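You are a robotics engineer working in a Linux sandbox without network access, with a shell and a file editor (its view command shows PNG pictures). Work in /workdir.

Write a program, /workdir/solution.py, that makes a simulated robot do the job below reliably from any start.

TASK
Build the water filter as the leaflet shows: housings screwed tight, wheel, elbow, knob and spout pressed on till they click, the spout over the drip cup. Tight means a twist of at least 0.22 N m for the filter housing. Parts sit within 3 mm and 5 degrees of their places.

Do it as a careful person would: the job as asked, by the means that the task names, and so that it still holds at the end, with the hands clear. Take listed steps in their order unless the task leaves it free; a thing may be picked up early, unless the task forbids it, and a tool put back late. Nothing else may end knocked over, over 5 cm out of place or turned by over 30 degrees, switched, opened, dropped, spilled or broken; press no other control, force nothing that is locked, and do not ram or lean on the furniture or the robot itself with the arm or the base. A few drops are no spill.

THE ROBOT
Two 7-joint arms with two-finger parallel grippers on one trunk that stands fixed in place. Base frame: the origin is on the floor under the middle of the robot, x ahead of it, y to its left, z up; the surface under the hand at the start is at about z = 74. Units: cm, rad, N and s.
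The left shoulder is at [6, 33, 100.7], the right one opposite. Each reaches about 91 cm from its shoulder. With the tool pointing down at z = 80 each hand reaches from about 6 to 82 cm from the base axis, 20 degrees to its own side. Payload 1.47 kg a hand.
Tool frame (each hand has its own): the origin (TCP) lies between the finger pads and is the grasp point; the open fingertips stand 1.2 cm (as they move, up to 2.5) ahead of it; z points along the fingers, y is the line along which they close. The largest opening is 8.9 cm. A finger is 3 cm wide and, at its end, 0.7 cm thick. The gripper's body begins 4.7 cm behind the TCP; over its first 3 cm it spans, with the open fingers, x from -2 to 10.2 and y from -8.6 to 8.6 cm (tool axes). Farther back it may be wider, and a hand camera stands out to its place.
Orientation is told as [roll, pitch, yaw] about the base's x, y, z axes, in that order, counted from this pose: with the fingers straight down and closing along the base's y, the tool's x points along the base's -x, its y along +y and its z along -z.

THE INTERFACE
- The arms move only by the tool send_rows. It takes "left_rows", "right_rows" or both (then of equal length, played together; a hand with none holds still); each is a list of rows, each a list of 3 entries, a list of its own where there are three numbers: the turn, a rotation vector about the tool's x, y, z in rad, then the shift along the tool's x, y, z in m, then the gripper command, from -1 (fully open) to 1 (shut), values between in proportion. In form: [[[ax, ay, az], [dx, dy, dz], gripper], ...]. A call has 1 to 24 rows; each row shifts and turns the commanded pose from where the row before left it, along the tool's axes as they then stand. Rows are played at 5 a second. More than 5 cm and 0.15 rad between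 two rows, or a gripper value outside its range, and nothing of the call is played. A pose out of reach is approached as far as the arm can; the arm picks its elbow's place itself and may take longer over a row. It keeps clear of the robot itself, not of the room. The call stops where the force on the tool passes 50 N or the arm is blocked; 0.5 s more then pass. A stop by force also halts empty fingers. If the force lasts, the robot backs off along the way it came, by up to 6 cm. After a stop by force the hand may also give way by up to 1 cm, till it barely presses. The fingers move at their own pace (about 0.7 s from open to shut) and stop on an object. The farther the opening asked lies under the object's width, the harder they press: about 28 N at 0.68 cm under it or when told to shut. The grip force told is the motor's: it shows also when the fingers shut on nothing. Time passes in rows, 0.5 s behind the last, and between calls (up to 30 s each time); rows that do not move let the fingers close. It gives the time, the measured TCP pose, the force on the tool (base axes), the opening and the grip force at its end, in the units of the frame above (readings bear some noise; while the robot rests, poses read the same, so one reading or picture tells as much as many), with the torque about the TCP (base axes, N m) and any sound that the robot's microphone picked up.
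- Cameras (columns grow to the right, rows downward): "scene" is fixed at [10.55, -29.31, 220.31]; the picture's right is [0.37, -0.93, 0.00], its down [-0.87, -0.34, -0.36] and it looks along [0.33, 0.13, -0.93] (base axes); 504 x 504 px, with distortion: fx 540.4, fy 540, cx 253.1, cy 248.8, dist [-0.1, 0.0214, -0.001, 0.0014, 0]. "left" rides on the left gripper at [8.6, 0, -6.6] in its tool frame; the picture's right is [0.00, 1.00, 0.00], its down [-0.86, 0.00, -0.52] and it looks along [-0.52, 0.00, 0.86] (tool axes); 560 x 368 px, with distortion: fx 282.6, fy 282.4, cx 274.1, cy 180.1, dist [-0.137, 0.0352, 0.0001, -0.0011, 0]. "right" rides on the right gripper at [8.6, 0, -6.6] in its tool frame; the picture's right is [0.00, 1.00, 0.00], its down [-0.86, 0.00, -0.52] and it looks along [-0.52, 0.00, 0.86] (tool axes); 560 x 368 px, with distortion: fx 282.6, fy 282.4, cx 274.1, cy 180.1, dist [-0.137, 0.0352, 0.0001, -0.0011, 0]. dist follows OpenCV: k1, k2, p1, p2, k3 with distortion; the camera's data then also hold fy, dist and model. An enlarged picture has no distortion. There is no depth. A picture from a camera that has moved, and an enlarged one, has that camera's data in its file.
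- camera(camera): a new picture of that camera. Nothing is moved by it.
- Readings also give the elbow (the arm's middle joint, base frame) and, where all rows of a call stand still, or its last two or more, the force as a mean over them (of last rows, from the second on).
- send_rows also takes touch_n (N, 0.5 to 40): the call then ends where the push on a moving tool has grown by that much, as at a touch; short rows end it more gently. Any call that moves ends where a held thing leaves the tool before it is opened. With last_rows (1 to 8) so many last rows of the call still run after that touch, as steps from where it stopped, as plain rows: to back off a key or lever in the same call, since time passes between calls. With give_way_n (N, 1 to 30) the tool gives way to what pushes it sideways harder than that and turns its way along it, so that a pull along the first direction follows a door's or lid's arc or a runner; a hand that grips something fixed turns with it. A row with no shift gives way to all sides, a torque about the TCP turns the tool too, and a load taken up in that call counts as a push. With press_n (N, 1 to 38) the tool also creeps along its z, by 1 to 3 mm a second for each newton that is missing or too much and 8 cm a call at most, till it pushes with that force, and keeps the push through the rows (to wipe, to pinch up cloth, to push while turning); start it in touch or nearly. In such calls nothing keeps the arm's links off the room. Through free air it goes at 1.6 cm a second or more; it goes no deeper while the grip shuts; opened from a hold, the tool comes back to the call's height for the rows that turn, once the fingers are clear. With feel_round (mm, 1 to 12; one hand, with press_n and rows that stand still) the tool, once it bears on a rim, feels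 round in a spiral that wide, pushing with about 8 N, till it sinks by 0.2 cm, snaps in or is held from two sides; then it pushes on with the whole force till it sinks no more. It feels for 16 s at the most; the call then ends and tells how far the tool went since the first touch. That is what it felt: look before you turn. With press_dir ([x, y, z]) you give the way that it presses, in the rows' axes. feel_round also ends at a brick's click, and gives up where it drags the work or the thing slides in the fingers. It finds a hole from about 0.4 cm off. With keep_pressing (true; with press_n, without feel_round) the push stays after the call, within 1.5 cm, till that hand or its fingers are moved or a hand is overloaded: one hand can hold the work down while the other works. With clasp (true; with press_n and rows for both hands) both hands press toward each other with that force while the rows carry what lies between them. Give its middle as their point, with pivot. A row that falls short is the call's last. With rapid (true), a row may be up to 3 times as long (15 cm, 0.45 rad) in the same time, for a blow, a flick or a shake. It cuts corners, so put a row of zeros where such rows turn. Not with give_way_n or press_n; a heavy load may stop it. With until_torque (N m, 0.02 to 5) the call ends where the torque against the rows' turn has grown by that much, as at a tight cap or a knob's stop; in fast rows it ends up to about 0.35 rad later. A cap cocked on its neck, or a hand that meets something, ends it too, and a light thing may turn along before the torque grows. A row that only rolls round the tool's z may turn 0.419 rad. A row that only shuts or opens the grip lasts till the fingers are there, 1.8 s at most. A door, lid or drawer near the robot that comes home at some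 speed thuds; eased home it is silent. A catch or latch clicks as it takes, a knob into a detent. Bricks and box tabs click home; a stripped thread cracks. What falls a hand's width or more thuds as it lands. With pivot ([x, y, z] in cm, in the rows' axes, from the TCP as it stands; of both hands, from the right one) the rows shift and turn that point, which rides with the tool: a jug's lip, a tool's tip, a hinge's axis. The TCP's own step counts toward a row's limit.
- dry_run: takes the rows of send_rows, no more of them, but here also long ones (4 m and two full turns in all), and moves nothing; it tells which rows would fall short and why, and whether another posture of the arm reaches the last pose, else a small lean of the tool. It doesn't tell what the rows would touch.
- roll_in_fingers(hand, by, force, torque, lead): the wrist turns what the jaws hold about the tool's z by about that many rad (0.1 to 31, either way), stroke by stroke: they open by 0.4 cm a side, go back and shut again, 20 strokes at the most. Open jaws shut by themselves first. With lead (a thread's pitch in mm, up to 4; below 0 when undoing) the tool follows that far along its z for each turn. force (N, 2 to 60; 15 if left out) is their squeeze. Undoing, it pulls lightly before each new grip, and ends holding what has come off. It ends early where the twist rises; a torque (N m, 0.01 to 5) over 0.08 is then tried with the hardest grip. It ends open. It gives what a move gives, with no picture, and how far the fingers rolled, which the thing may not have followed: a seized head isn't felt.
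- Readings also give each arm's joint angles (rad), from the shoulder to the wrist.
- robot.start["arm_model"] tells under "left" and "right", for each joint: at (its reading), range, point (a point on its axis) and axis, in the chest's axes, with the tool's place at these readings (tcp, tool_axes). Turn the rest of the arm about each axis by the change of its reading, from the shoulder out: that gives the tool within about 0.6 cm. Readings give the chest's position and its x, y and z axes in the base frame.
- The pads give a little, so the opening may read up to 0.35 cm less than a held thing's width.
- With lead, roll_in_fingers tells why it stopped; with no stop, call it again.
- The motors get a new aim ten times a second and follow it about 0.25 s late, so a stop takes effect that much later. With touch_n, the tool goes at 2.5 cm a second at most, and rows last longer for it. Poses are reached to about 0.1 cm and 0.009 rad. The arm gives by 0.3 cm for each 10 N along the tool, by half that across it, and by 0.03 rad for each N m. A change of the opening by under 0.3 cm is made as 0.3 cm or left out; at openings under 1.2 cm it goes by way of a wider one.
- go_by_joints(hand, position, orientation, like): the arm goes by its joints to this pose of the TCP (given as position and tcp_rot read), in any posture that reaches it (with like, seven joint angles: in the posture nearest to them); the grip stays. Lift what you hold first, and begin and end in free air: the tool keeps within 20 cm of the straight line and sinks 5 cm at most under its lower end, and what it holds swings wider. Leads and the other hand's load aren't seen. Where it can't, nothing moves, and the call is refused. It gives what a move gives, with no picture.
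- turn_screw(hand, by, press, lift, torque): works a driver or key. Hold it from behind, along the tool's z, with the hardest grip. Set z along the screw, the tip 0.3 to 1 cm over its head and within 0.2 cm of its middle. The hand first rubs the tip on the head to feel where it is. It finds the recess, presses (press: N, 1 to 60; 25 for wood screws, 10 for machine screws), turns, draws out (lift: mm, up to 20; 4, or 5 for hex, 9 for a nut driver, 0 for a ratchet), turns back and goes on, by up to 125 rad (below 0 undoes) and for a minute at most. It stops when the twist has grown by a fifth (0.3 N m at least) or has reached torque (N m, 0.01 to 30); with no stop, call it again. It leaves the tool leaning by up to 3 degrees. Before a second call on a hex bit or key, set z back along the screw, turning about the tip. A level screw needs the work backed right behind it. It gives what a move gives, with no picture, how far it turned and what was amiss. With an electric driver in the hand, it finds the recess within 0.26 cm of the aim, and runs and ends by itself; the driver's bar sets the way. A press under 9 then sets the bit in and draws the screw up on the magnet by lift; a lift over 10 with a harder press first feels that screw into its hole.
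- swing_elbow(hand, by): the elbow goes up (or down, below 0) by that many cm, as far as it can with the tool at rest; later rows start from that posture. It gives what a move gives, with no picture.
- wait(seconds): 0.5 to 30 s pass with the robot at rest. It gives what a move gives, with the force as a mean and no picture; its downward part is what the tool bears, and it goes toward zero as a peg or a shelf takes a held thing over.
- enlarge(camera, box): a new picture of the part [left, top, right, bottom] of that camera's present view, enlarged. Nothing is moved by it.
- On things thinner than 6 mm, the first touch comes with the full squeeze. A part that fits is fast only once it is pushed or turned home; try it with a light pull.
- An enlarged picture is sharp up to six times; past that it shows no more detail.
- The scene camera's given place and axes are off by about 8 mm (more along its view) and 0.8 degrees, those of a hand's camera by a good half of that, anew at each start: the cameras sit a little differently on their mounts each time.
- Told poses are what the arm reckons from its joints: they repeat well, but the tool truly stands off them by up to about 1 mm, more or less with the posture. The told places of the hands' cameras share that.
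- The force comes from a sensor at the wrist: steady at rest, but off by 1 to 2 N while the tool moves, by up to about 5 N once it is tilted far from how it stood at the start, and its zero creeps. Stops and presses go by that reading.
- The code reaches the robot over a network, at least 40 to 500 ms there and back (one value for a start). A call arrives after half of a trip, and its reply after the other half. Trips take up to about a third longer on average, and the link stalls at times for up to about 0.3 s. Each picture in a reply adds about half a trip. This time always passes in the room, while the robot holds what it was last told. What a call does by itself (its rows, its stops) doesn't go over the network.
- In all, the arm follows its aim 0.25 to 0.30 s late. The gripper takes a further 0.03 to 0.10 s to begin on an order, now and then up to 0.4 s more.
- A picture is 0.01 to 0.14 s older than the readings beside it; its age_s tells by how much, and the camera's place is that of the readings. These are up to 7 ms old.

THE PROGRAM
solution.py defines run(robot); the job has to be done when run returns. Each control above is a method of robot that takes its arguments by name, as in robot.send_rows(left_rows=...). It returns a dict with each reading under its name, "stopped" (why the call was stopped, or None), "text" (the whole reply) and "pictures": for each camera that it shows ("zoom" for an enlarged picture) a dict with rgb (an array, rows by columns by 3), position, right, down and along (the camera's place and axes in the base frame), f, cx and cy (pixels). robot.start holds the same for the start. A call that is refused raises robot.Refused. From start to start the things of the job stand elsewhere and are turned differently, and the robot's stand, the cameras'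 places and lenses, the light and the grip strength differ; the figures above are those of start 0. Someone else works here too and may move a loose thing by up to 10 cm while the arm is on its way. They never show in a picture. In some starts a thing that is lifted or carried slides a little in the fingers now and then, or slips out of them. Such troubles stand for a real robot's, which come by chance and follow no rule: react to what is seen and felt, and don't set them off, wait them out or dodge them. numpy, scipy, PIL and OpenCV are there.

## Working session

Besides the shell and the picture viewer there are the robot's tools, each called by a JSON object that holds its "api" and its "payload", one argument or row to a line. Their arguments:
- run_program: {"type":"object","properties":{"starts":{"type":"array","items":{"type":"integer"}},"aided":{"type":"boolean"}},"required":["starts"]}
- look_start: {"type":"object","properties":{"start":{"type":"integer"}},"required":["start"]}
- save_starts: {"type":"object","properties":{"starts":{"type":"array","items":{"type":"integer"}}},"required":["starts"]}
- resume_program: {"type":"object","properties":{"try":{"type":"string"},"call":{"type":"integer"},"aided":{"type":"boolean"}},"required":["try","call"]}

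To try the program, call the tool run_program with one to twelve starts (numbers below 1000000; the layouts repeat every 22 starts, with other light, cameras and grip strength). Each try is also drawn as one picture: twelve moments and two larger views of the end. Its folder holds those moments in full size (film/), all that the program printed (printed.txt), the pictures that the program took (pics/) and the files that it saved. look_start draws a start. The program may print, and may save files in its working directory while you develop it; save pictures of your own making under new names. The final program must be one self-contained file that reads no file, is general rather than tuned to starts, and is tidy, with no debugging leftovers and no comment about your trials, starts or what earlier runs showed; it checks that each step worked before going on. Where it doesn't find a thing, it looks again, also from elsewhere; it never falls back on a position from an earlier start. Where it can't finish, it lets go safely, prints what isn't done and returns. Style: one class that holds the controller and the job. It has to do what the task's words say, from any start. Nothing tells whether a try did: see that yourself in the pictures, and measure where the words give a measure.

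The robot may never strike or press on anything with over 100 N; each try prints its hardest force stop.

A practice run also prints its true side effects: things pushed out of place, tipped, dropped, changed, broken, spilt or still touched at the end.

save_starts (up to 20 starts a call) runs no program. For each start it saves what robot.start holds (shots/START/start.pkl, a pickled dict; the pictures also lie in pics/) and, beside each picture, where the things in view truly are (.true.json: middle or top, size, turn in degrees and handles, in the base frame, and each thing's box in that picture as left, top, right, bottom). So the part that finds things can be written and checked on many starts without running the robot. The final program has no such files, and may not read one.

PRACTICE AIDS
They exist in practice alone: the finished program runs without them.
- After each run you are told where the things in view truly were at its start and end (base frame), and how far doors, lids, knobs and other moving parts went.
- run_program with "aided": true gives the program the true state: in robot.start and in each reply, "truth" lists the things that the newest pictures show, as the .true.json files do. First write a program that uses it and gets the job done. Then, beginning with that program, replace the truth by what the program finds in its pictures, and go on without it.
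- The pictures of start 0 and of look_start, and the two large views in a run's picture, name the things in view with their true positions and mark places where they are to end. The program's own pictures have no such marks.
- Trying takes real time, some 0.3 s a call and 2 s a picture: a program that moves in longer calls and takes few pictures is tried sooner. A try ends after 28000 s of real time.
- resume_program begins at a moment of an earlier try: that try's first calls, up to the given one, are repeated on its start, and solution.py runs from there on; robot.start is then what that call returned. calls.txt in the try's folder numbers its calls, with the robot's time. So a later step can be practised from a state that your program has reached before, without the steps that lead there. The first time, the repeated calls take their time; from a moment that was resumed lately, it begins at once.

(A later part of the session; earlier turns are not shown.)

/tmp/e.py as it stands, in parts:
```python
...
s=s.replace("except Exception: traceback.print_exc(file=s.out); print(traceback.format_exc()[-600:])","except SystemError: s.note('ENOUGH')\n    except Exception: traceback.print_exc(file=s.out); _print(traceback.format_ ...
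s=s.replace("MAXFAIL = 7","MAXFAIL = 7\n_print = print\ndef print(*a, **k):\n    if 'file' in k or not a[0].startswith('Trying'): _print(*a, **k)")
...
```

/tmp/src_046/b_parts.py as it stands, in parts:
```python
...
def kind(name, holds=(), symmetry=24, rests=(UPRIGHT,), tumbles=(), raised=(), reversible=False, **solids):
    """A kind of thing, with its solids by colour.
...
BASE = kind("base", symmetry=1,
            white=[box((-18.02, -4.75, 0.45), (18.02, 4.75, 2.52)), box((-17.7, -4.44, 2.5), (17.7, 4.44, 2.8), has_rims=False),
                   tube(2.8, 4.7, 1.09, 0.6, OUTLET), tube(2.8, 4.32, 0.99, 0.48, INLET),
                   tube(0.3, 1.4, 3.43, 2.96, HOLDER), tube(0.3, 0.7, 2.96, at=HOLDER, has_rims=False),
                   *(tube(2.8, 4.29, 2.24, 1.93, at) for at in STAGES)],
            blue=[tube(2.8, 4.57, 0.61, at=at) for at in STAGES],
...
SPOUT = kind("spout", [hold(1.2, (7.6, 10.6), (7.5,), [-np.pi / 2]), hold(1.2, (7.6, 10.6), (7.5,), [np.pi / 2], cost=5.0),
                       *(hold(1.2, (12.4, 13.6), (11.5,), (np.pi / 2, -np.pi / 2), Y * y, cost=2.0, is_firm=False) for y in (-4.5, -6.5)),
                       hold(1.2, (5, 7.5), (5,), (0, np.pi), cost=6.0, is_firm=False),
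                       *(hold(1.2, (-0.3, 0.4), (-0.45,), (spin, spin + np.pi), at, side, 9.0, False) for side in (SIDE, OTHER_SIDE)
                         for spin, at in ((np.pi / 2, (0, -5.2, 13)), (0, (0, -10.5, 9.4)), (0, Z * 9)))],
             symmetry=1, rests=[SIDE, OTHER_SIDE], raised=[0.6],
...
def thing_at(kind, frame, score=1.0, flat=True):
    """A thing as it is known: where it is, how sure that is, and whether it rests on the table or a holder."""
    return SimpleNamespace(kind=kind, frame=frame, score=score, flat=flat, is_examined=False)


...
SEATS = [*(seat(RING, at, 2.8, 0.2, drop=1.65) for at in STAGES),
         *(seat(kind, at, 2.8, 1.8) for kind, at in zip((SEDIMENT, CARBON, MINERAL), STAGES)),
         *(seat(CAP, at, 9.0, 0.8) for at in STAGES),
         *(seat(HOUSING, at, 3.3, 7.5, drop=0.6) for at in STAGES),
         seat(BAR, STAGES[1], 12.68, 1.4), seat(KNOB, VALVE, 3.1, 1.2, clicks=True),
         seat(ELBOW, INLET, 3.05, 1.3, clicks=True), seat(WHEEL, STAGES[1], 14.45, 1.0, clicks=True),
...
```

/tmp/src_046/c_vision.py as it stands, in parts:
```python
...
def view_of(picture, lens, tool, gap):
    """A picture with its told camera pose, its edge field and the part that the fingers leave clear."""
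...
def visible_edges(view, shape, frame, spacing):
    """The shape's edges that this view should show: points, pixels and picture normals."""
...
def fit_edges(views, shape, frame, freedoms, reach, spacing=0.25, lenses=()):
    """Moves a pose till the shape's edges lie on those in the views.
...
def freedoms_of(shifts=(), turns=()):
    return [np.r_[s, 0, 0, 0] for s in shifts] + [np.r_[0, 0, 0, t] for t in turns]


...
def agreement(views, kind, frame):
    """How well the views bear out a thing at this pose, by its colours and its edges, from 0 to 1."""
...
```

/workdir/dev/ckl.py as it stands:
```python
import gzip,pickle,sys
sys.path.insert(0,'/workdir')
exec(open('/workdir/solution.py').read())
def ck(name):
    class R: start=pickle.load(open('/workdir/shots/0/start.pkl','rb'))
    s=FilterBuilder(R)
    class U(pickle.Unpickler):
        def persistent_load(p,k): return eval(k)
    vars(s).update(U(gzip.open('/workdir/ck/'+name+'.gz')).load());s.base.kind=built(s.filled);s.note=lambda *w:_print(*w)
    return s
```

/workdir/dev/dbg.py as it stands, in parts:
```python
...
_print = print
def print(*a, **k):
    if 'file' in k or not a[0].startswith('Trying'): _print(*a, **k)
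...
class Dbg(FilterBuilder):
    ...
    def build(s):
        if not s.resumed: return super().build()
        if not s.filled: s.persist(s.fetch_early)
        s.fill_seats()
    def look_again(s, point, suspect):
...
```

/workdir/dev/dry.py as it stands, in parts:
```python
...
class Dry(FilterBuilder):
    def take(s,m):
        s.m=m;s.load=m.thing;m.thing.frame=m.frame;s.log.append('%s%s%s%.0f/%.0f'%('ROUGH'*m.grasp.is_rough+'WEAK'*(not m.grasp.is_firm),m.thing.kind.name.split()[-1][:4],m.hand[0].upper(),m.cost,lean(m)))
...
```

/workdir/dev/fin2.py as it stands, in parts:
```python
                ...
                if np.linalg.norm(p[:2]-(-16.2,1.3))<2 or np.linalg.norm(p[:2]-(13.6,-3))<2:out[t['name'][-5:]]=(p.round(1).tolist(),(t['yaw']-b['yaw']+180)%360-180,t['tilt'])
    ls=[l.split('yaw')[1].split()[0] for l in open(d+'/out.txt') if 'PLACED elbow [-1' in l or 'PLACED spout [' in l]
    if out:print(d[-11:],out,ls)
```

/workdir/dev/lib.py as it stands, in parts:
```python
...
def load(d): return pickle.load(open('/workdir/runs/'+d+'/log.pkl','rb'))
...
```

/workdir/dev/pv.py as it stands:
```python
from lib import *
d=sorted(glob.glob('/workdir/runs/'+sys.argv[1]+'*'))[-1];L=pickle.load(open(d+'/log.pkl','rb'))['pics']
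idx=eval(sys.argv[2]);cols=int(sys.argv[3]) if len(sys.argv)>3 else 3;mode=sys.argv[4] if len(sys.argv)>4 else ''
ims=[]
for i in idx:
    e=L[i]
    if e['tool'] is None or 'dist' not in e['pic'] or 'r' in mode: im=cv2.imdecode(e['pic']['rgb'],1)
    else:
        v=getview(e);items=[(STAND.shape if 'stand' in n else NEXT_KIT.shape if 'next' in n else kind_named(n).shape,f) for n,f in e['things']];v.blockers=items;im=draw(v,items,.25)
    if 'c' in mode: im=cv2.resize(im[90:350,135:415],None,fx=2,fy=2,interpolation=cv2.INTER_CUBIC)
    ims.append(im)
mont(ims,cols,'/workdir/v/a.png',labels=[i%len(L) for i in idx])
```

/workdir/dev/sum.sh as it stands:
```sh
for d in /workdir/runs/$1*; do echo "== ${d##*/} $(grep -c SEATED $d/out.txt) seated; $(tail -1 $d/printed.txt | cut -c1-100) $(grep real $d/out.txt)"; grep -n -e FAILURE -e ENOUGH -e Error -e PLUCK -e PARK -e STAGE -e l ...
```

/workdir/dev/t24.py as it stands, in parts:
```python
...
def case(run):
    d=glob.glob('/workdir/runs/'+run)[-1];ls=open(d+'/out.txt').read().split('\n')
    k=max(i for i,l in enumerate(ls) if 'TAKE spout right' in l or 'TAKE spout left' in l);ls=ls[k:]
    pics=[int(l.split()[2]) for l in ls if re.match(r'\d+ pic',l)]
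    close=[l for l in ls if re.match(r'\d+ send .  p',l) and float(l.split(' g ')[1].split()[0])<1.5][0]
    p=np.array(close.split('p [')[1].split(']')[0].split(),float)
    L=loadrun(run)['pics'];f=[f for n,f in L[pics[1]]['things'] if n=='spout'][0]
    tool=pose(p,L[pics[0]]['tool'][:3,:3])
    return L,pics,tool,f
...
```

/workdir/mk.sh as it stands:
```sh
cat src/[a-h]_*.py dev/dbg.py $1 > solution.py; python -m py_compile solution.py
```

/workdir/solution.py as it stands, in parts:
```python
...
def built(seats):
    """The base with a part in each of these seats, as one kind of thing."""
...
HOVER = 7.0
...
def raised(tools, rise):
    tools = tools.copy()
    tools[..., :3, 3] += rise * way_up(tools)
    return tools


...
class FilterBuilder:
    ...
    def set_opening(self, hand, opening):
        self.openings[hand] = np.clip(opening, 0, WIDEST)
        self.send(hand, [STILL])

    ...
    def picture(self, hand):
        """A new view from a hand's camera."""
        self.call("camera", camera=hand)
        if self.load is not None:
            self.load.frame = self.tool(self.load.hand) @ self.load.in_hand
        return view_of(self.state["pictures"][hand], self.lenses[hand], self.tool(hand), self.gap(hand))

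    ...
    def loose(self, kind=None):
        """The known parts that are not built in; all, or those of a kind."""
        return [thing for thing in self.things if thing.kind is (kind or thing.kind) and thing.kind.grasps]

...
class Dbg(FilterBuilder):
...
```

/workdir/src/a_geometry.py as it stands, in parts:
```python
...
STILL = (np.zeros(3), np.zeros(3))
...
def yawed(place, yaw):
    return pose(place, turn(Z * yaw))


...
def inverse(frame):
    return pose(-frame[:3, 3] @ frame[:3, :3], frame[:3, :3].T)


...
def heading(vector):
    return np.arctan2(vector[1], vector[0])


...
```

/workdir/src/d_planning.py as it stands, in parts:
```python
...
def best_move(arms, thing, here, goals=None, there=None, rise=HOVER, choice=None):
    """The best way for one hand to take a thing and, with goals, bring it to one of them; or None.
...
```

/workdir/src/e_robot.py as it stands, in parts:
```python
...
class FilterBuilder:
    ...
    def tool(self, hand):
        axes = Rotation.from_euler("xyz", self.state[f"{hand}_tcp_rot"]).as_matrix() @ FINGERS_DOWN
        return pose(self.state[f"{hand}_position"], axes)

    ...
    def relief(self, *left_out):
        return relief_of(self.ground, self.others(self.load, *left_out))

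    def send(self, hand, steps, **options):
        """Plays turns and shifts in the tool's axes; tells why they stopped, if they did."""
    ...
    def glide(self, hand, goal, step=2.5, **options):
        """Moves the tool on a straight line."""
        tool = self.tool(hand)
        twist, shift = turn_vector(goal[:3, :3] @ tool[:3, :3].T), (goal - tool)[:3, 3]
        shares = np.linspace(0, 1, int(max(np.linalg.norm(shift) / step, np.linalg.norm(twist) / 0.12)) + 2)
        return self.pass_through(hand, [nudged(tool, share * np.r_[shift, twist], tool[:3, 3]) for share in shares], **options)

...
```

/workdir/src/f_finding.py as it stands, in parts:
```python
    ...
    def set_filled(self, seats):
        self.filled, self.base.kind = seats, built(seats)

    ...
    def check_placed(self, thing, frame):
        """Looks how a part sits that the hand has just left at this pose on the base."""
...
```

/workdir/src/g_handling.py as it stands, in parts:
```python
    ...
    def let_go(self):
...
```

{"api": "resume_program", "payload": {
  "try": "runs/050_start98",
  "call": 529,
  "aided": true
}}

```text
start 98: the program ran to its end; ended at 1176 s after 2 calls; force stops 0; side effects: none; picture: runs/053_start98/film.png
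truly, at the start (base frame, cm): water filter base middle [49.5, 1.7, 76.4], turned -172.0 degrees; sealing ring middle [60.8, 31.5, 75.4], turned 68.0 degrees; sediment cartridge middle [74.0, 9.2, 77.5], turned 4.0 degrees; cartridge cap middle [66.0, -13.3, 75.1], turned -150.0 degrees; sealing ring middle [58.0, 24.6, 75.4], turned 68.0 degrees; carbon cartridge middle [72.2, 36.3, 77.5], turned 15.0 degrees; cartridge cap middle [84.1, -33.6, 75.1], turned -143.0 degrees; sealing ring middle [55.3, 17.6, 75.4], turned 68.0 degrees; mineral cartridge middle [45.7, 22.9, 77.5], turned -135.0 degrees; cartridge cap middle [90.3, -43.3, 75.1], turned -47.0 degrees; top bar middle [74.7, -6.6, 75.4], turned -77.0 degrees; spout collar middle [53.0, -17.5, 75.0], turned -96.0 degrees; drip cup middle [48.0, -43.1, 75.1], turned 97.0 degrees; drip grid middle [56.2, -36.9, 75.3], turned -166.0 degrees; filter housing middle [43.1, 34.8, 76.7], turned 115.0 degrees; filter housing middle [74.9, 25.1, 76.7], turned 83.0 degrees
truly, at the end (base frame, cm): water filter base middle [49.6, 1.9, 76.4], turned -173.0 degrees; sealing ring middle [44.3, -3.0, 77.0], turned -150.0 degrees; sediment cartridge middle [60.8, -0.9, 80.3], turned 101.0 degrees; cartridge cap middle [60.8, -1.0, 84.1], turned -67.0 degrees; sealing ring middle [60.8, -0.8, 77.0], turned -151.0 degrees; carbon cartridge middle [52.6, -1.9, 80.3], turned 127.0 degrees; cartridge cap middle [52.6, -2.0, 84.1], turned -151.0 degrees; sealing ring middle [52.6, -1.9, 77.0], turned -136.0 degrees; mineral cartridge middle [44.3, -3.0, 80.3], turned 23.0 degrees; cartridge cap middle [44.4, -3.1, 84.1], turned -1.0 degrees; top bar middle [52.6, -1.8, 88.1], turned 7.0 degrees; spout collar middle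 [36.7, -5.4, 77.8], turned 122.0 degrees; drip cup middle [35.4, 5.1, 75.9], turned 135.0 degrees; drip grid middle [35.5, 5.1, 76.5], turned -83.0 degrees; filter housing middle [60.8, -0.8, 82.7], turned 39.0 degrees; filter housing middle [52.6, -1.9, 82.7], turned 125.0 degrees
The water filter is built.
```

```bash
cd /workdir; sh dev/sum.sh 053; cat runs/053*/out.txt | cut -c1-150
```

```text
== 053_start98 0 seated; The water filter is built.     real 1 s, cpu 3 s, sim 1176 s
    restored /workdir/ck/31_35_102_37_-5_94_1172.gz 31_35_102_37_-5_94_1172
    route right 84
530 go_b r  p [ 30.98 -35.57 101.65] F [ 0.2  0.4 -0.5] M [-0.08  0.04  0.  ] g 3.57 0.1 
    route left 10
531 go_b l  p [ 31.02  35.45 101.64] F [-0.1  0.1  0.4] M [-0.01 -0.03 -0.01] g 5.17 0.0 
    real 1 s, cpu 3 s, sim 1176 s
```

```bash
cd /workdir; sed -i 's/^        s.fill_seats()$/        if not s.open_seats(): s.persist(s.inspect)\n        s.fill_seats()/' dev/dbg.py; sh mk.sh dev/x0.py
```

```text
(no output)
```

{"api": "resume_program", "payload": {
  "try": "runs/050_start98",
  "call": 529,
  "aided": true
}}

```text
start 98: the program ran to its end; ended at 1203 s after 19 calls; force stops 0; side effects: none; picture: runs/054_start98/film.png
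truly, at the start (base frame, cm): water filter base middle [49.5, 1.7, 76.4], turned -172.0 degrees; sealing ring middle [60.8, 31.5, 75.4], turned 68.0 degrees; sediment cartridge middle [74.0, 9.2, 77.5], turned 4.0 degrees; cartridge cap middle [66.0, -13.3, 75.1], turned -150.0 degrees; sealing ring middle [58.0, 24.6, 75.4], turned 68.0 degrees; carbon cartridge middle [72.2, 36.3, 77.5], turned 15.0 degrees; cartridge cap middle [84.1, -33.6, 75.1], turned -143.0 degrees; sealing ring middle [55.3, 17.6, 75.4], turned 68.0 degrees; mineral cartridge middle [45.7, 22.9, 77.5], turned -135.0 degrees; cartridge cap middle [90.3, -43.3, 75.1], turned -47.0 degrees; top bar middle [74.7, -6.6, 75.4], turned -77.0 degrees; spout collar middle [53.0, -17.5, 75.0], turned -96.0 degrees; drip cup middle [48.0, -43.1, 75.1], turned 97.0 degrees; drip grid middle [56.2, -36.9, 75.3], turned -166.0 degrees; filter housing middle [43.1, 34.8, 76.7], turned 115.0 degrees; filter housing middle [74.9, 25.1, 76.7], turned 83.0 degrees
truly, at the end (base frame, cm): water filter base middle [49.6, 1.9, 76.4], turned -173.0 degrees; sealing ring middle [44.3, -3.0, 77.0], turned -150.0 degrees; sediment cartridge middle [60.8, -0.9, 80.3], turned 101.0 degrees; cartridge cap middle [60.8, -1.0, 84.1], turned -67.0 degrees; sealing ring middle [60.8, -0.8, 77.0], turned -151.0 degrees; carbon cartridge middle [52.6, -1.9, 80.3], turned 127.0 degrees; cartridge cap middle [52.6, -2.0, 84.1], turned -151.0 degrees; sealing ring middle [52.6, -1.9, 77.0], turned -136.0 degrees; top bar middle [52.6, -1.8, 88.1], turned 7.0 degrees; spout collar middle [36.7, -5.4, 77.8], turned 122.0 degrees; drip cup middle [35.4, 5.1, 75.9], turned 135.0 degrees; drip grid middle [35.5, 5.1,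 76.5], turned -83.0 degrees; filter housing middle [60.8, -0.8, 82.7], turned 39.0 degrees; filter housing middle [52.6, -1.9, 82.7], turned 125.0 degrees; filter housing middle [44.3, -2.9, 82.7], turned 156.0 degrees; month wheel middle [52.6, -1.8, 89.6], turned -153.0 degrees
The water filter is built.
```

```bash
cd /workdir; cat runs/054*/out.txt | cut -c1-150
```

```text
    restored /workdir/ck/31_35_102_37_-5_94_1172.gz 31_35_102_37_-5_94_1172
    route right 27
530 go_b r  p [ 44.88   0.4  104.31] F [-0.1  0.2 -0.6] M [-0.03 -0.05 -0.01] g 3.57 0.1 
531 pic 0 right
    route right 29
532 go_b r  p [ 38.6    6.21 101.02] F [ 0.4  0.2 -0.5] M [-0.02  0.01 -0.01] g 3.57 0.0 
533 pic 1 right
    route right 56
534 go_b r  p [ 49.8  -10.21 102.3 ] F [ 0.3  0.  -0.7] M [0.02 0.06 0.01] g 3.57 0.0 
535 pic 2 right
    refit base [-0.05 -0.04  0.  ] 0.69
    route right 79
536 go_b r  p [26.79 -1.12 98.29] F [ 0.4  0.3 -0.6] M [-0.05  0.1   0.01] g 3.57 0.0 
537 go_b r  p [26.72 -1.13 92.33] F [ 0.1  0.1 -0.5] M [-0.03  0.05  0.  ] g 3.57 0.0 
538 pic 3 right
    route right 26
539 go_b r  p [31.48 10.32 92.27] F [ 0.5  0.1 -0.8] M [0.   0.12 0.03] g 3.57 0.0 
540 pic 4 right
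    route right 27
541 go_b r  p [25.88  0.71 96.1 ] F [ 0.1  0.1 -0.9] M [0.02 0.09 0.01] g 3.57 0.0 
542 pic 5 right
    route right 94
543 go_b r  p [ 67.99  -7.49 101.28] F [ 0.3  0.1 -0.7] M [0.02 0.02 0.02] g 3.57 0.1 
544 go_b r  p [74.52 -2.54 87.28] F [ 0.7  0.3 -0.7] M [-0.01  0.1   0.04] g 3.57 0.0 
545 pic 6 right
    END inlet elbow [-16.14   1.25   4.9 ] z [3.  6.8] tilt 0 yaw 1.0
    route right 125
546 go_b r  p [ 57.46 -23.27 102.89] F [ 0.6  0.  -0.3] M [0.   0.08 0.01] g 3.57 0.0 
547 go_b r  p [ 30.95 -35.56 101.64] F [ 0.8  0.3 -0.6] M [-0.05  0.13  0.  ] g 3.57 0.0 
    route left 10
548 go_b l  p [ 31.01  35.44 101.64] F [0.  0.1 0.6] M [-0.02 -0.03 -0.01] g 5.17 0.1 
    real 14 s, cpu 8 s, sim 1203 s
```

```bash
cd /workdir/dev; cat > t5.py <<'EOF'
from ckl import *
from ckl import _print
import glob
def getv(q):
    p=dict(q['pic']); p['rgb']=cv2.imdecode(p['rgb'],1)
    return view_of(p,SimpleNamespace(**q['lens']),q['tool'],q['gap'])
for d in sys.argv[1:]:
  for d in sorted(glob.glob('/workdir/runs/'+d+'*')):
    L=pickle.load(open(d+'/log.pkl','rb'))['pics']
    Q=[q for q in L if sum(n=='spout' for n,f in q['things']) and len(q['things'])>=22 and q['things'][-1][0]=='spout' and q['things'][-2][0]=='drip grid']
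    if not Q: continue
    vs=[getv(q) for q in Q]; B=Q[-1]['things'][0][1] if Q[-1]['things'][0][0]=='base' else [f for n,f in Q[-1]['things'] if n=='base'][0]
    out=[]
    for seat in (SEATS[-1],SEATS[14]):
        for v in vs: v.blockers=[(BASE.shape,B)]+[(o.kind.shape,B@o.frame) for o in SEATS if o is not seat]
        best=[]
        for a in (-.1,-.05,0,.05,.1):
            f=fit_edges(vs,seat.kind.shape,B@seat.frame@yawed((0,0,0),a),freedoms_of([0.03*X,0.03*Y],[0.1*Z]),0.3,0.2)[0]
            best.append((round(agreement(vs,seat.kind,f),2),round(np.degrees(heading((inverse(B)@f)[:,0])),1)))
        out.append(sorted(best)[::-1][:3])
    _print(d[-12:],len(vs),np.array(out).reshape(-1),[ (t['name'][-5:],t['yaw']) for t in pickle.load(open(d+'/log.pkl','rb'))['truth'] if t['name']=='filter spout' and t['foot_top_z'][0]>76][-1:])
EOF
python t5.py 054 046 045; python pv.py 054_start98 "[0,1,2,3]" 2
```

```text
/054_start98 7 [ 0.65  5.4   0.62  5.    0.5  -1.    0.58  3.3   0.58  1.1   0.57 -2.8 ] []
046_start100 3 [ 0.59  3.3   0.56  3.    0.52  6.7   0.54 -3.2   0.53 -1.1   0.52  1.3 ] []
046_start101 3 [ 0.61 -2.9   0.59 -0.4   0.54  2.9   0.58  0.5   0.58 -1.9   0.57 -4.6 ] []
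046_start102 3 [ 0.6   3.7   0.59  4.6   0.56 -0.6   0.56 -2.5   0.54  5.    0.54  1.5 ] []
046_start103 3 [ 0.57  1.6   0.56  1.2   0.55  7.3   0.3  -3.7   0.28 -1.9   0.27  6.8 ] []
/046_start89 3 [ 0.58  1.1   0.57  5.7   0.57  4.1   0.57  2.7   0.57  0.4   0.57 -1.5 ] []
/046_start90 3 [ 0.54 -0.4   0.52 -2.1   0.48  2.7   0.51  2.8   0.51  0.5   0.51 -1.9 ] []
/046_start94 3 [ 0.56  0.2   0.56 -2.1   0.51  3.1   0.47  3.4   0.46  1.7   0.46 -0.1 ] []
/046_start95 3 [ 0.56  4.    0.55  0.9   0.54  6.2   0.57 -1.2   0.56  0.4   0.56 -3.3 ] []
/046_start99 3 [ 0.54  1.7   0.52 -0.5   0.47 -0.2   0.    7.    0.    4.2   0.    1.7 ] []
/045_start88 3 [ 0.54  1.4   0.54 -2.7   0.52  2.9   0.54  1.1   0.54 -0.8   0.54 -2.7 ] []
/045_start91 3 [ 0.6   1.7   0.58  0.6   0.54  4.9   0.66 -4.8   0.64 -1.4   0.64 -8.3 ] []
/045_start92 3 [ 0.57  5.1   0.57  1.4   0.55 -1.5   0.5  -1.1   0.5  -2.3   0.49  1.1 ] []
/045_start93 3 [ 0.66  0.7   0.6   3.4   0.58  7.2   0.56 -7.    0.55  0.1   0.55 -3.6 ] []
/045_start96 3 [ 0.57 -0.8   0.54  0.4   0.51  3.2   0.66 -4.    0.65 -0.9   0.64  0.9 ] []
/045_start97 3 [ 0.61  0.8   0.58  3.4   0.56  6.8   0.58  1.9   0.57 -0.1   0.56 -2.  ] []
```

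View /workdir/v/a.png

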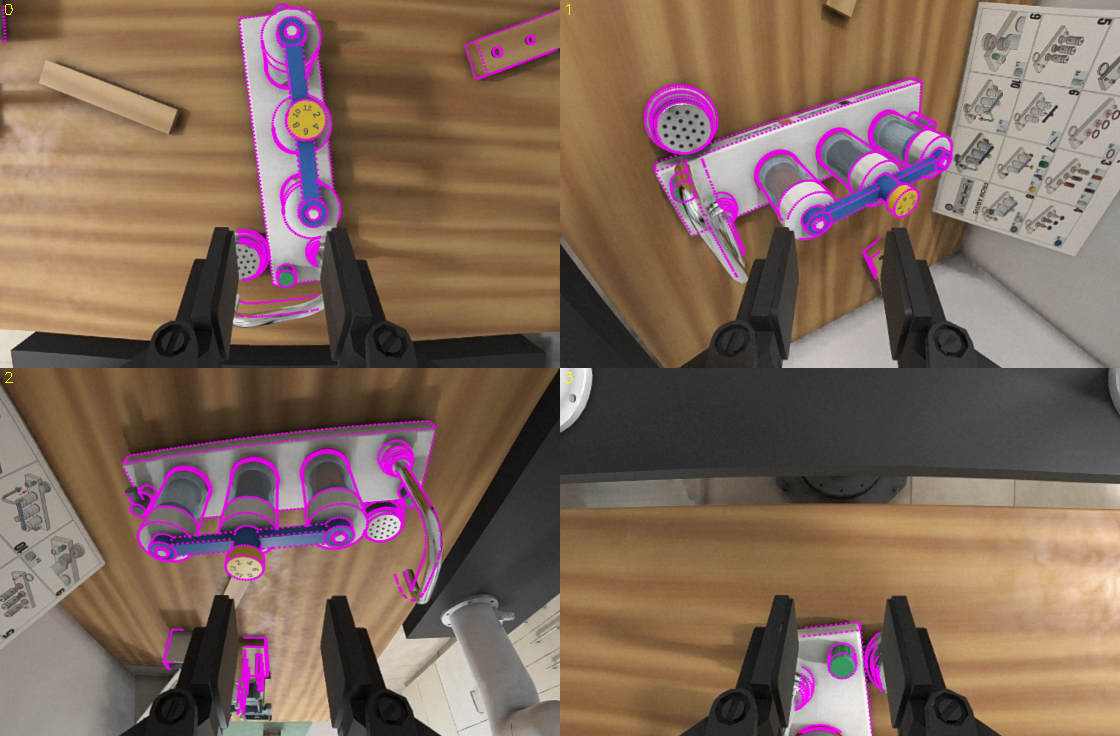

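```bash
cd /workdir/dev; cat > t6.py <<'EOF'
import pickle,glob,sys,numpy as np
for d in sorted(glob.glob('/workdir/runs/046*')+glob.glob('/workdir/runs/05[04]*')):
    L=pickle.load(open(d+'/log.pkl','rb'))['pics']
    out=[]
    for i,q in list(enumerate(L))[-14:]:
        T={t['name']:t for t in q['truth'] or []}
        t=T.get('filter spout')
        est=[f for n,f in q['things'] if n=='spout']
        if t and est: out.append((i-len(L),t['centre'],t['tilt'],t['yaw'],round(np.degrees(np.arctan2(est[0][1,0],est[0][0,0])),1),T.get('water filter base',{}).get('yaw')))
    print(d[-12:],[len(q['truth'] or []) for q in L[-8:]]); [print('   ',o) for o in out]
EOF
python t6.py
```

```text
046_start100 [16, 16, 16, 16, 16, 16, 16, 16]
046_start101 [16, 16, 16, 16, 16, 16, 16, 16]
046_start102 [16, 16, 16, 16, 16, 16, 16, 16]
046_start103 [16, 16, 16, 16, 16, 16, 16, 16]
/046_start89 [16, 16, 16, 16, 16, 16, 16, 16]
/046_start90 [16, 16, 16, 16, 16, 16, 16, 16]
/046_start94 [16, 16, 16, 16, 16, 16, 16, 16]
/046_start95 [16, 16, 16, 16, 16, 16, 16, 16]
/046_start98 [16, 16, 16, 16, 16, 16, 16, 16]
/046_start99 [16, 16, 16, 16, 16, 16, 16, 16]
/050_start98 [16, 16, 16, 16, 16, 16, 16]
/054_start98 [16, 16, 16, 16, 16, 16, 16]
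```

```bash
cd /workdir/dev; cat > t7.py <<'EOF'
from ckl import *
from ckl import _print
import glob
def getv(q):
    p=dict(q['pic']); p['rgb']=cv2.imdecode(p['rgb'],1)
    return view_of(p,SimpleNamespace(**q['lens']),q['tool'],q['gap']),p['rgb']
ims=[]
for d in sys.argv[1:]:
    d=glob.glob('/workdir/runs/'+d+'*')[0]
    L=pickle.load(open(d+'/log.pkl','rb'))['pics']
    lines=open(d+'/out.txt').read().split('\n')
    k=max(i for i,l in enumerate(lines) if 'PLACED spout [' in l)
    i=int([l for l in lines[:k] if ' pic ' in l][-1].split()[2])
    v,im=getv(L[i]); B=[f for n,f in L[i+1]['things'] if n=='base'][0]
    im=cv2.resize(im[...,::-1],None,fx=2,fy=2,interpolation=cv2.INTER_CUBIC)
    for sh,f,c in ((SPOUT.shape,B@SEATS[-1].frame,(255,0,255)),(BASE.shape,B,(0,255,0))):
        v.blockers=[]
        for u in visible_edges(v,sh,f,0.5)[1]: cv2.circle(im,(int(round(2*u[0]+.5)),int(round(2*u[1]+.5))),1,c,-1)
    im=im[130:,420:700].copy(); cv2.putText(im,d[-12:]+' '+lines[k].split('yaw')[1],(2,14),0,.5,(0,255,255)); ims.append(im)
ims+=[ims[0]*0]*(-len(ims)%4)
cv2.imwrite('/workdir/v/a.png',np.vstack([np.hstack(ims[i:i+4]) for i in range(0,len(ims),4)]))
EOF
python t7.py 050_start98 046_start100 046_start103 046_start102 046_start101 046_start95 045_start92 046_start89
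```

```text
(no output)
```

View /workdir/v/a.png

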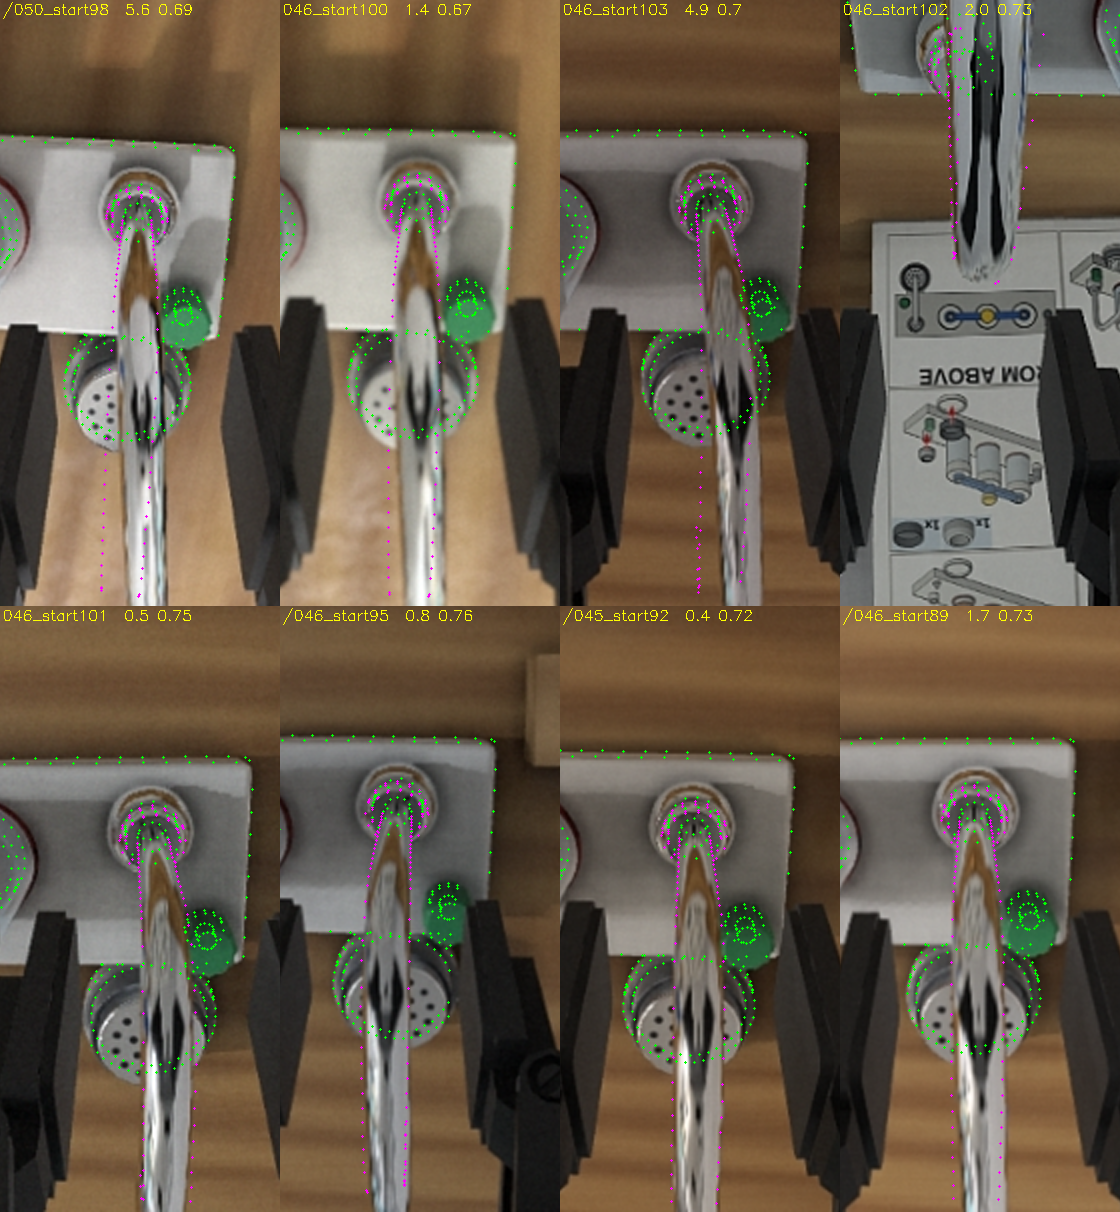

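```bash
cd /workdir/dev; cat > t8.py <<'EOF'
from ckl import *
from ckl import _print
import glob
def getv(q):
    p=dict(q['pic']); p['rgb']=cv2.imdecode(p['rgb'],1)
    return view_of(p,SimpleNamespace(**q['lens']),q['tool'],q['gap']),p['rgb']
rows=[]
for d in sys.argv[1:]:
    d=glob.glob('/workdir/runs/'+d+'*')[0]
    L=pickle.load(open(d+'/log.pkl','rb'))['pics']
    lines=open(d+'/out.txt').read().split('\n')
    k=max(i for i,l in enumerate(lines) if 'PLACED spout [' in l)
    k0=max(i for i,l in enumerate(lines[:k]) if 'TAKE spout' in l)
    idx=[int(l.split()[2]) for l in lines[k0:k] if ' pic ' in l]
    ims=[]
    for i in idx[:4]:
        v,im=getv(L[i]); f=[f for n,f in L[i]['things'] if n=='spout'][0]
        im=cv2.resize(im[...,::-1],None,fx=2,fy=2,interpolation=cv2.INTER_CUBIC)
        v.blockers=[]; v.clear=v.clear*0+1
        for u in visible_edges(v,SPOUT.shape,f,0.25)[1]: cv2.circle(im,(int(round(2*u[0]+.5)),int(round(2*u[1]+.5))),1,(255,0,255),-1)
        im=im[280:,420:700].copy(); cv2.putText(im,d[-12:]+' %d'%i,(2,14),0,.5,(0,255,255)); ims.append(im)
    rows.append(np.hstack(ims+[ims[0]*0]*(4-len(ims))))
cv2.imwrite('/workdir/v/a.png',np.vstack(rows))
EOF
python t8.py 050_start98 046_start103 045_start92
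```

```text
(no output)
```

View /workdir/v/a.png

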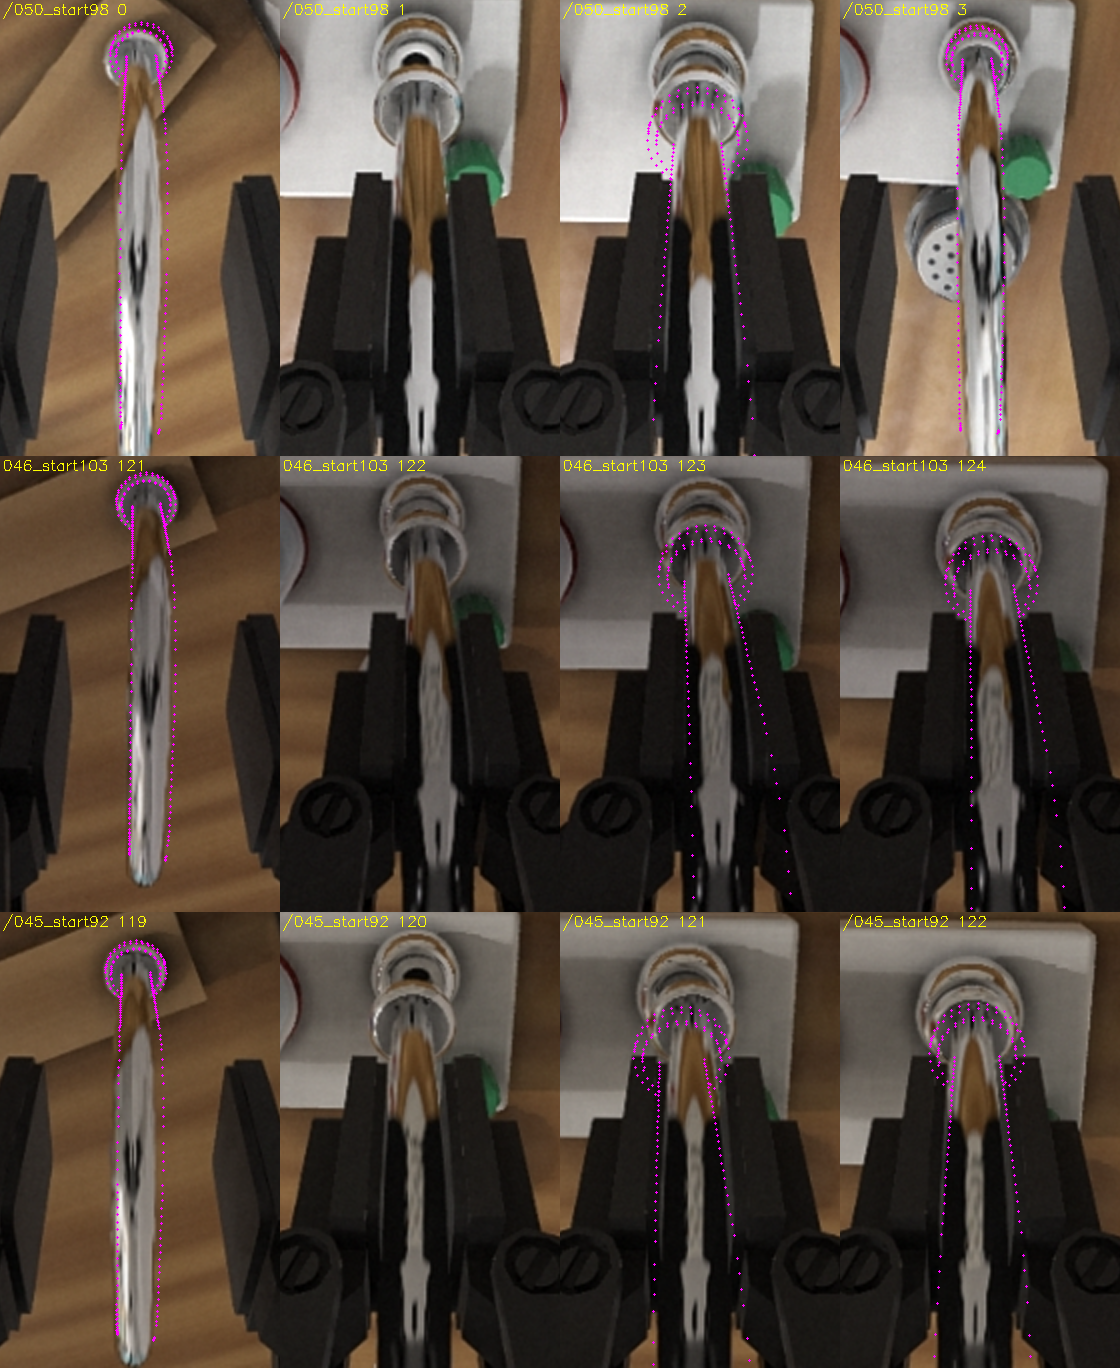

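```bash
cd /workdir; cat dev/x0.py dev/x1.py | head -30; cat > dev/x2.py <<'EOF'
def main(s):
    seat = SEATS[-1]
    s.set_filled(s.filled[:-1])
    spout = thing_at(SPOUT, s.base.frame @ seat.frame @ yawed((0, 0, 0), 0.095), flat=False); s.things.append(spout)
    upright = [grasp for grasp in SPOUT.grasps if grasp.tool[2, 2] < -0.6 and abs(grasp.tool[0, 1]) > 0.9 and not grasp.is_firm]
    move = best_move(s.arms, spout, s.relief(spout), choice=upright)
    s.take(move)
    for k in range(1, 5):
        s.glide(s.hand, spout.frame @ yawed((0, 0, 0), -0.025 * k) @ inverse(spout.in_hand), touch_n=4)
        s.send(s.hand, [STILL] * 3)
    s.let_go()
    s.check_placed(spout, s.base.frame @ seat.frame)
EOF
sh mk.sh dev/x2.py
```

```text
rng = np.random.default_rng()
def centre_load(s, goal):
    return FilterBuilder.centre_load(s, shifted(goal, turn(Z * rng.uniform(0, 7)) @ X * rng.choice([.17, .22, .3, .45, .7])))
Dbg.centre_load = centre_load
def main(s):
    if not s.resumed: s.survey(); s.note('SURVEYED')
    n=0
    while len(s.filled) < 3 and n < 12:
        n += 1
        try: s.advance()
        except Failure as e:
            s.note("FAILURE", e); s.free_hand(); s.look_again(s.tool(s.hand)[:3, 3], e.suspect)
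```

{"api": "resume_program", "payload": {
  "try": "runs/050_start98",
  "call": 529,
  "aided": true
}}

```text
start 98: the program ran to its end; ended at 1198 s after 18 calls; force stops 0; side effects: none; picture: runs/055_start98/film.png
truly, at the start (base frame, cm): water filter base middle [49.5, 1.7, 76.4], turned -172.0 degrees; sealing ring middle [60.8, 31.5, 75.4], turned 68.0 degrees; sediment cartridge middle [74.0, 9.2, 77.5], turned 4.0 degrees; cartridge cap middle [66.0, -13.3, 75.1], turned -150.0 degrees; sealing ring middle [58.0, 24.6, 75.4], turned 68.0 degrees; carbon cartridge middle [72.2, 36.3, 77.5], turned 15.0 degrees; cartridge cap middle [84.1, -33.6, 75.1], turned -143.0 degrees; sealing ring middle [55.3, 17.6, 75.4], turned 68.0 degrees; mineral cartridge middle [45.7, 22.9, 77.5], turned -135.0 degrees; cartridge cap middle [90.3, -43.3, 75.1], turned -47.0 degrees; top bar middle [74.7, -6.6, 75.4], turned -77.0 degrees; spout collar middle [53.0, -17.5, 75.0], turned -96.0 degrees; drip cup middle [48.0, -43.1, 75.1], turned 97.0 degrees; drip grid middle [56.2, -36.9, 75.3], turned -166.0 degrees; filter housing middle [43.1, 34.8, 76.7], turned 115.0 degrees; filter housing middle [74.9, 25.1, 76.7], turned 83.0 degrees
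truly, at the end (base frame, cm): water filter base middle [49.6, 1.9, 76.4], turned -173.0 degrees; sealing ring middle [44.3, -3.0, 77.0], turned -150.0 degrees; sediment cartridge middle [60.8, -0.9, 80.3], turned 101.0 degrees; cartridge cap middle [60.8, -1.0, 84.1], turned -67.0 degrees; sealing ring middle [60.8, -0.8, 77.0], turned -151.0 degrees; carbon cartridge middle [52.6, -1.9, 80.3], turned 127.0 degrees; cartridge cap middle [52.6, -2.0, 84.1], turned -151.0 degrees; sealing ring middle [52.6, -1.9, 77.0], turned -136.0 degrees; mineral cartridge middle [44.3, -3.0, 80.3], turned 23.0 degrees; cartridge cap middle [44.4, -3.1, 84.1], turned -1.0 degrees; top bar middle [52.6, -1.8, 88.1], turned 7.0 degrees; spout collar middle [36.7, -5.3, 77.8], turned 122.0 degrees; drip cup middle [35.4, 5.1, 75.9], turned 135.0 degrees; drip grid middle [35.5, 5.1, 76.5], turned -83.0 degrees; filter housing middle [60.8, -0.8, 82.7], turned 39.0 degrees; filter housing middle [52.6, -1.9, 82.7], turned 125.0 degrees
```

```bash
cd /workdir; cat runs/055*/out.txt | cut -c1-200
```

```text
    restored /workdir/ck/31_35_102_37_-5_94_1172.gz 31_35_102_37_-5_94_1172
    TAKE spout left cost 2.0 lean 0 w 1.2 [36.9  -5.27 76.9 ]
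530 send l  p [ 31.01  35.46 101.64] F [ 0.1 -0.2  0.4] M [ 0.02 -0.01  0.  ] g 3.57 0.1 
    route right 84
531 go_b r  p [ 30.97 -35.54 101.64] F [ 0.3  0.2 -0.7] M [-0.02  0.06 -0.01] g 3.57 0.1 
    route left 92
532 go_b l  p [35.92 -0.95 97.89] F [0.1 0.  0.5] M [0.01 0.01 0.  ] g 3.57 0.2 
533 pic 0 left
    swings [0.72 0.54 0.54 0.5  0.5 ] [ -1.64  -7.16   7.28 -18.19  16.26]
    refit spout [-0.17  0.06  0.  ] 0.72
534 send l {'touch_n': 12} p [35.81 -0.68 94.37] F [-0.1 -0.3  0.7] M [ 0.04 -0.03  0.  ] g 3.57 0.1 
535 send l {'touch_n': 6} p [35.9  -0.86 90.91] F [ 0.2 -0.2  0.5] M [0.03 0.01 0.  ] g 3.57 0.1 
536 send l  p [35.85 -0.87 90.9 ] F [-2.3 -0.4  0.9] M [0.03 0.03 0.12] g 1.15 27.8 
537 send l {'touch_n': 4} p [36.11 -0.83 90.9 ] F [-0.9  0.1  0.9] M [ 0.05  0.08 -0.04] g 1.15 27.8 heard: pop heard: pop
538 send l  p [36.1  -0.84 90.9 ] F [-0.5  0.1  0.6] M [ 0.02  0.03 -0.02] g 1.15 27.6 
539 send l {'touch_n': 4} p [36.12 -0.85 90.9 ] F [-0.1 -0.1  0.6] M [ 0.01 -0.05  0.01] g 1.15 28.0 
540 send l  p [36.11 -0.85 90.89] F [0.  0.  0.5] M [-0.01 -0.05  0.01] g 1.15 27.2 
541 send l {'touch_n': 4} p [36.13 -0.78 90.87] F [ 0.6 -0.2  0.6] M [-0.04 -0.15  0.03] g 1.15 28.7 
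542 send l  p [36.14 -0.77 90.87] F [ 0.7 -0.7  0.7] M [-0.07 -0.11  0.03] g 1.15 27.7 
543 send l {'touch_n': 4} p [36.29 -0.82 90.91] F [ 0.4 -0.2  0.2] M [0.   0.01 0.01] g 1.15 28.0 heard: snap stopped in row 1 (left hand): TOUCH heard: snap
544 send l  p [36.29 -0.82 90.91] F [ 0.1 -0.3  0.3] M [ 0.05 -0.02  0.01] g 1.15 27.9 
545 send l  p [36.29 -0.82 90.91] F [ 0.1 -0.3  0.4] M [ 0.03 -0.01  0.  ] g 3.57 0.1 
546 send l {'touch_n': 6} p [36.26 -0.74 97.95] F [-0.1 -0.1  0.5] M [ 0.   -0.04 -0.01] g 3.57 0.1 
547 pic 1 left
    refit base [-0.13  0.03  0.  ] 0.73
    swings [0.76 0.61 0.55 0.58 0.55] [ -0.32  -8.52   7.96 -18.3   17.21]
    refit spout [-0.04  0.02 -0.23] 0.76
    PLACED spout [13.63  1.97  2.67] tilt 0.3 yaw -0.3 0.76
    real 19 s, cpu 4 s, sim 1198 s
```

```bash
cd /workdir; cat > dev/x3.py <<'EOF'
def restore(s):
    import gzip
    class U(pickle.Unpickler):
        def persistent_load(p, k): return eval(k)
    vars(s).update(U(gzip.open(CK)).load()); s.base.kind = built(s.filled)
Dbg.restore = restore
def main(s):
    seat = SEATS[-1]; s.hand = 'right'
    spout = s.loose(SPOUT)[0]
    s.set_opening('right', 3.6)
    s.glide('right', raised(s.tool('right'), HOVER), 1.5)
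    s.check_placed(spout, s.base.frame @ seat.frame)
    s.picture('right')
EOF
grep "CHECKPOINT drip grid" runs/046_start103/out.txt; sh mk.sh dev/x3.py; echo "CK='/workdir/ck/31_35_102_35_5_86_1108.gz'" >> solution.py
```

```text
    CHECKPOINT drip grid call 546 t 1187.6 /workdir/ck/31_35_102_57_-17_86_1188.gz
```

{"api": "resume_program", "payload": {
  "try": "runs/050_start98",
  "call": 521,
  "aided": true
}}

```text
start 98: the program ran to its end; ended at 1141 s after 4 calls; force stops 0; side effects: none; picture: runs/056_start98/film.png
truly, at the start (base frame, cm): water filter base middle [49.5, 1.7, 76.4], turned -172.0 degrees; sealing ring middle [60.8, 31.5, 75.4], turned 68.0 degrees; sediment cartridge middle [74.0, 9.2, 77.5], turned 4.0 degrees; cartridge cap middle [66.0, -13.3, 75.1], turned -150.0 degrees; sealing ring middle [58.0, 24.6, 75.4], turned 68.0 degrees; carbon cartridge middle [72.2, 36.3, 77.5], turned 15.0 degrees; cartridge cap middle [84.1, -33.6, 75.1], turned -143.0 degrees; sealing ring middle [55.3, 17.6, 75.4], turned 68.0 degrees; mineral cartridge middle [45.7, 22.9, 77.5], turned -135.0 degrees; cartridge cap middle [90.3, -43.3, 75.1], turned -47.0 degrees; top bar middle [74.7, -6.6, 75.4], turned -77.0 degrees; spout collar middle [53.0, -17.5, 75.0], turned -96.0 degrees; drip cup middle [48.0, -43.1, 75.1], turned 97.0 degrees; drip grid middle [56.2, -36.9, 75.3], turned -166.0 degrees; filter housing middle [43.1, 34.8, 76.7], turned 115.0 degrees; filter housing middle [74.9, 25.1, 76.7], turned 83.0 degrees
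truly, at the end (base frame, cm): water filter base middle [49.5, 1.8, 76.4], turned -173.0 degrees; sealing ring middle [44.3, -3.1, 77.0], turned -150.0 degrees; sediment cartridge middle [60.8, -0.9, 80.3], turned 101.0 degrees; cartridge cap middle [60.8, -1.0, 84.1], turned -67.0 degrees; sealing ring middle [60.8, -0.8, 77.0], turned -150.0 degrees; carbon cartridge middle [52.6, -2.0, 80.3], turned 127.0 degrees; cartridge cap middle [52.6, -2.0, 84.1], turned -151.0 degrees; sealing ring middle [52.6, -2.0, 77.0], turned -136.0 degrees; mineral cartridge middle [44.3, -3.1, 80.3], turned 23.0 degrees; top bar middle [52.6, -1.9, 88.1], turned 7.0 degrees; spout collar middle [36.7, -5.4, 77.8], turned 122.0 degrees; drip cup middle [35.4, 5.0, 75.9], turned 135.0 degrees; drip grid middle [35.5, 5.0, 76.5], turned -83.0 degrees; filter housing middle [60.8, -0.9, 82.7], turned 39.0 degrees; filter housing middle [52.5, -1.9, 82.7], turned 125.0 degrees; filter housing middle [44.3, -3.0, 82.7], turned 157.0 degrees
```

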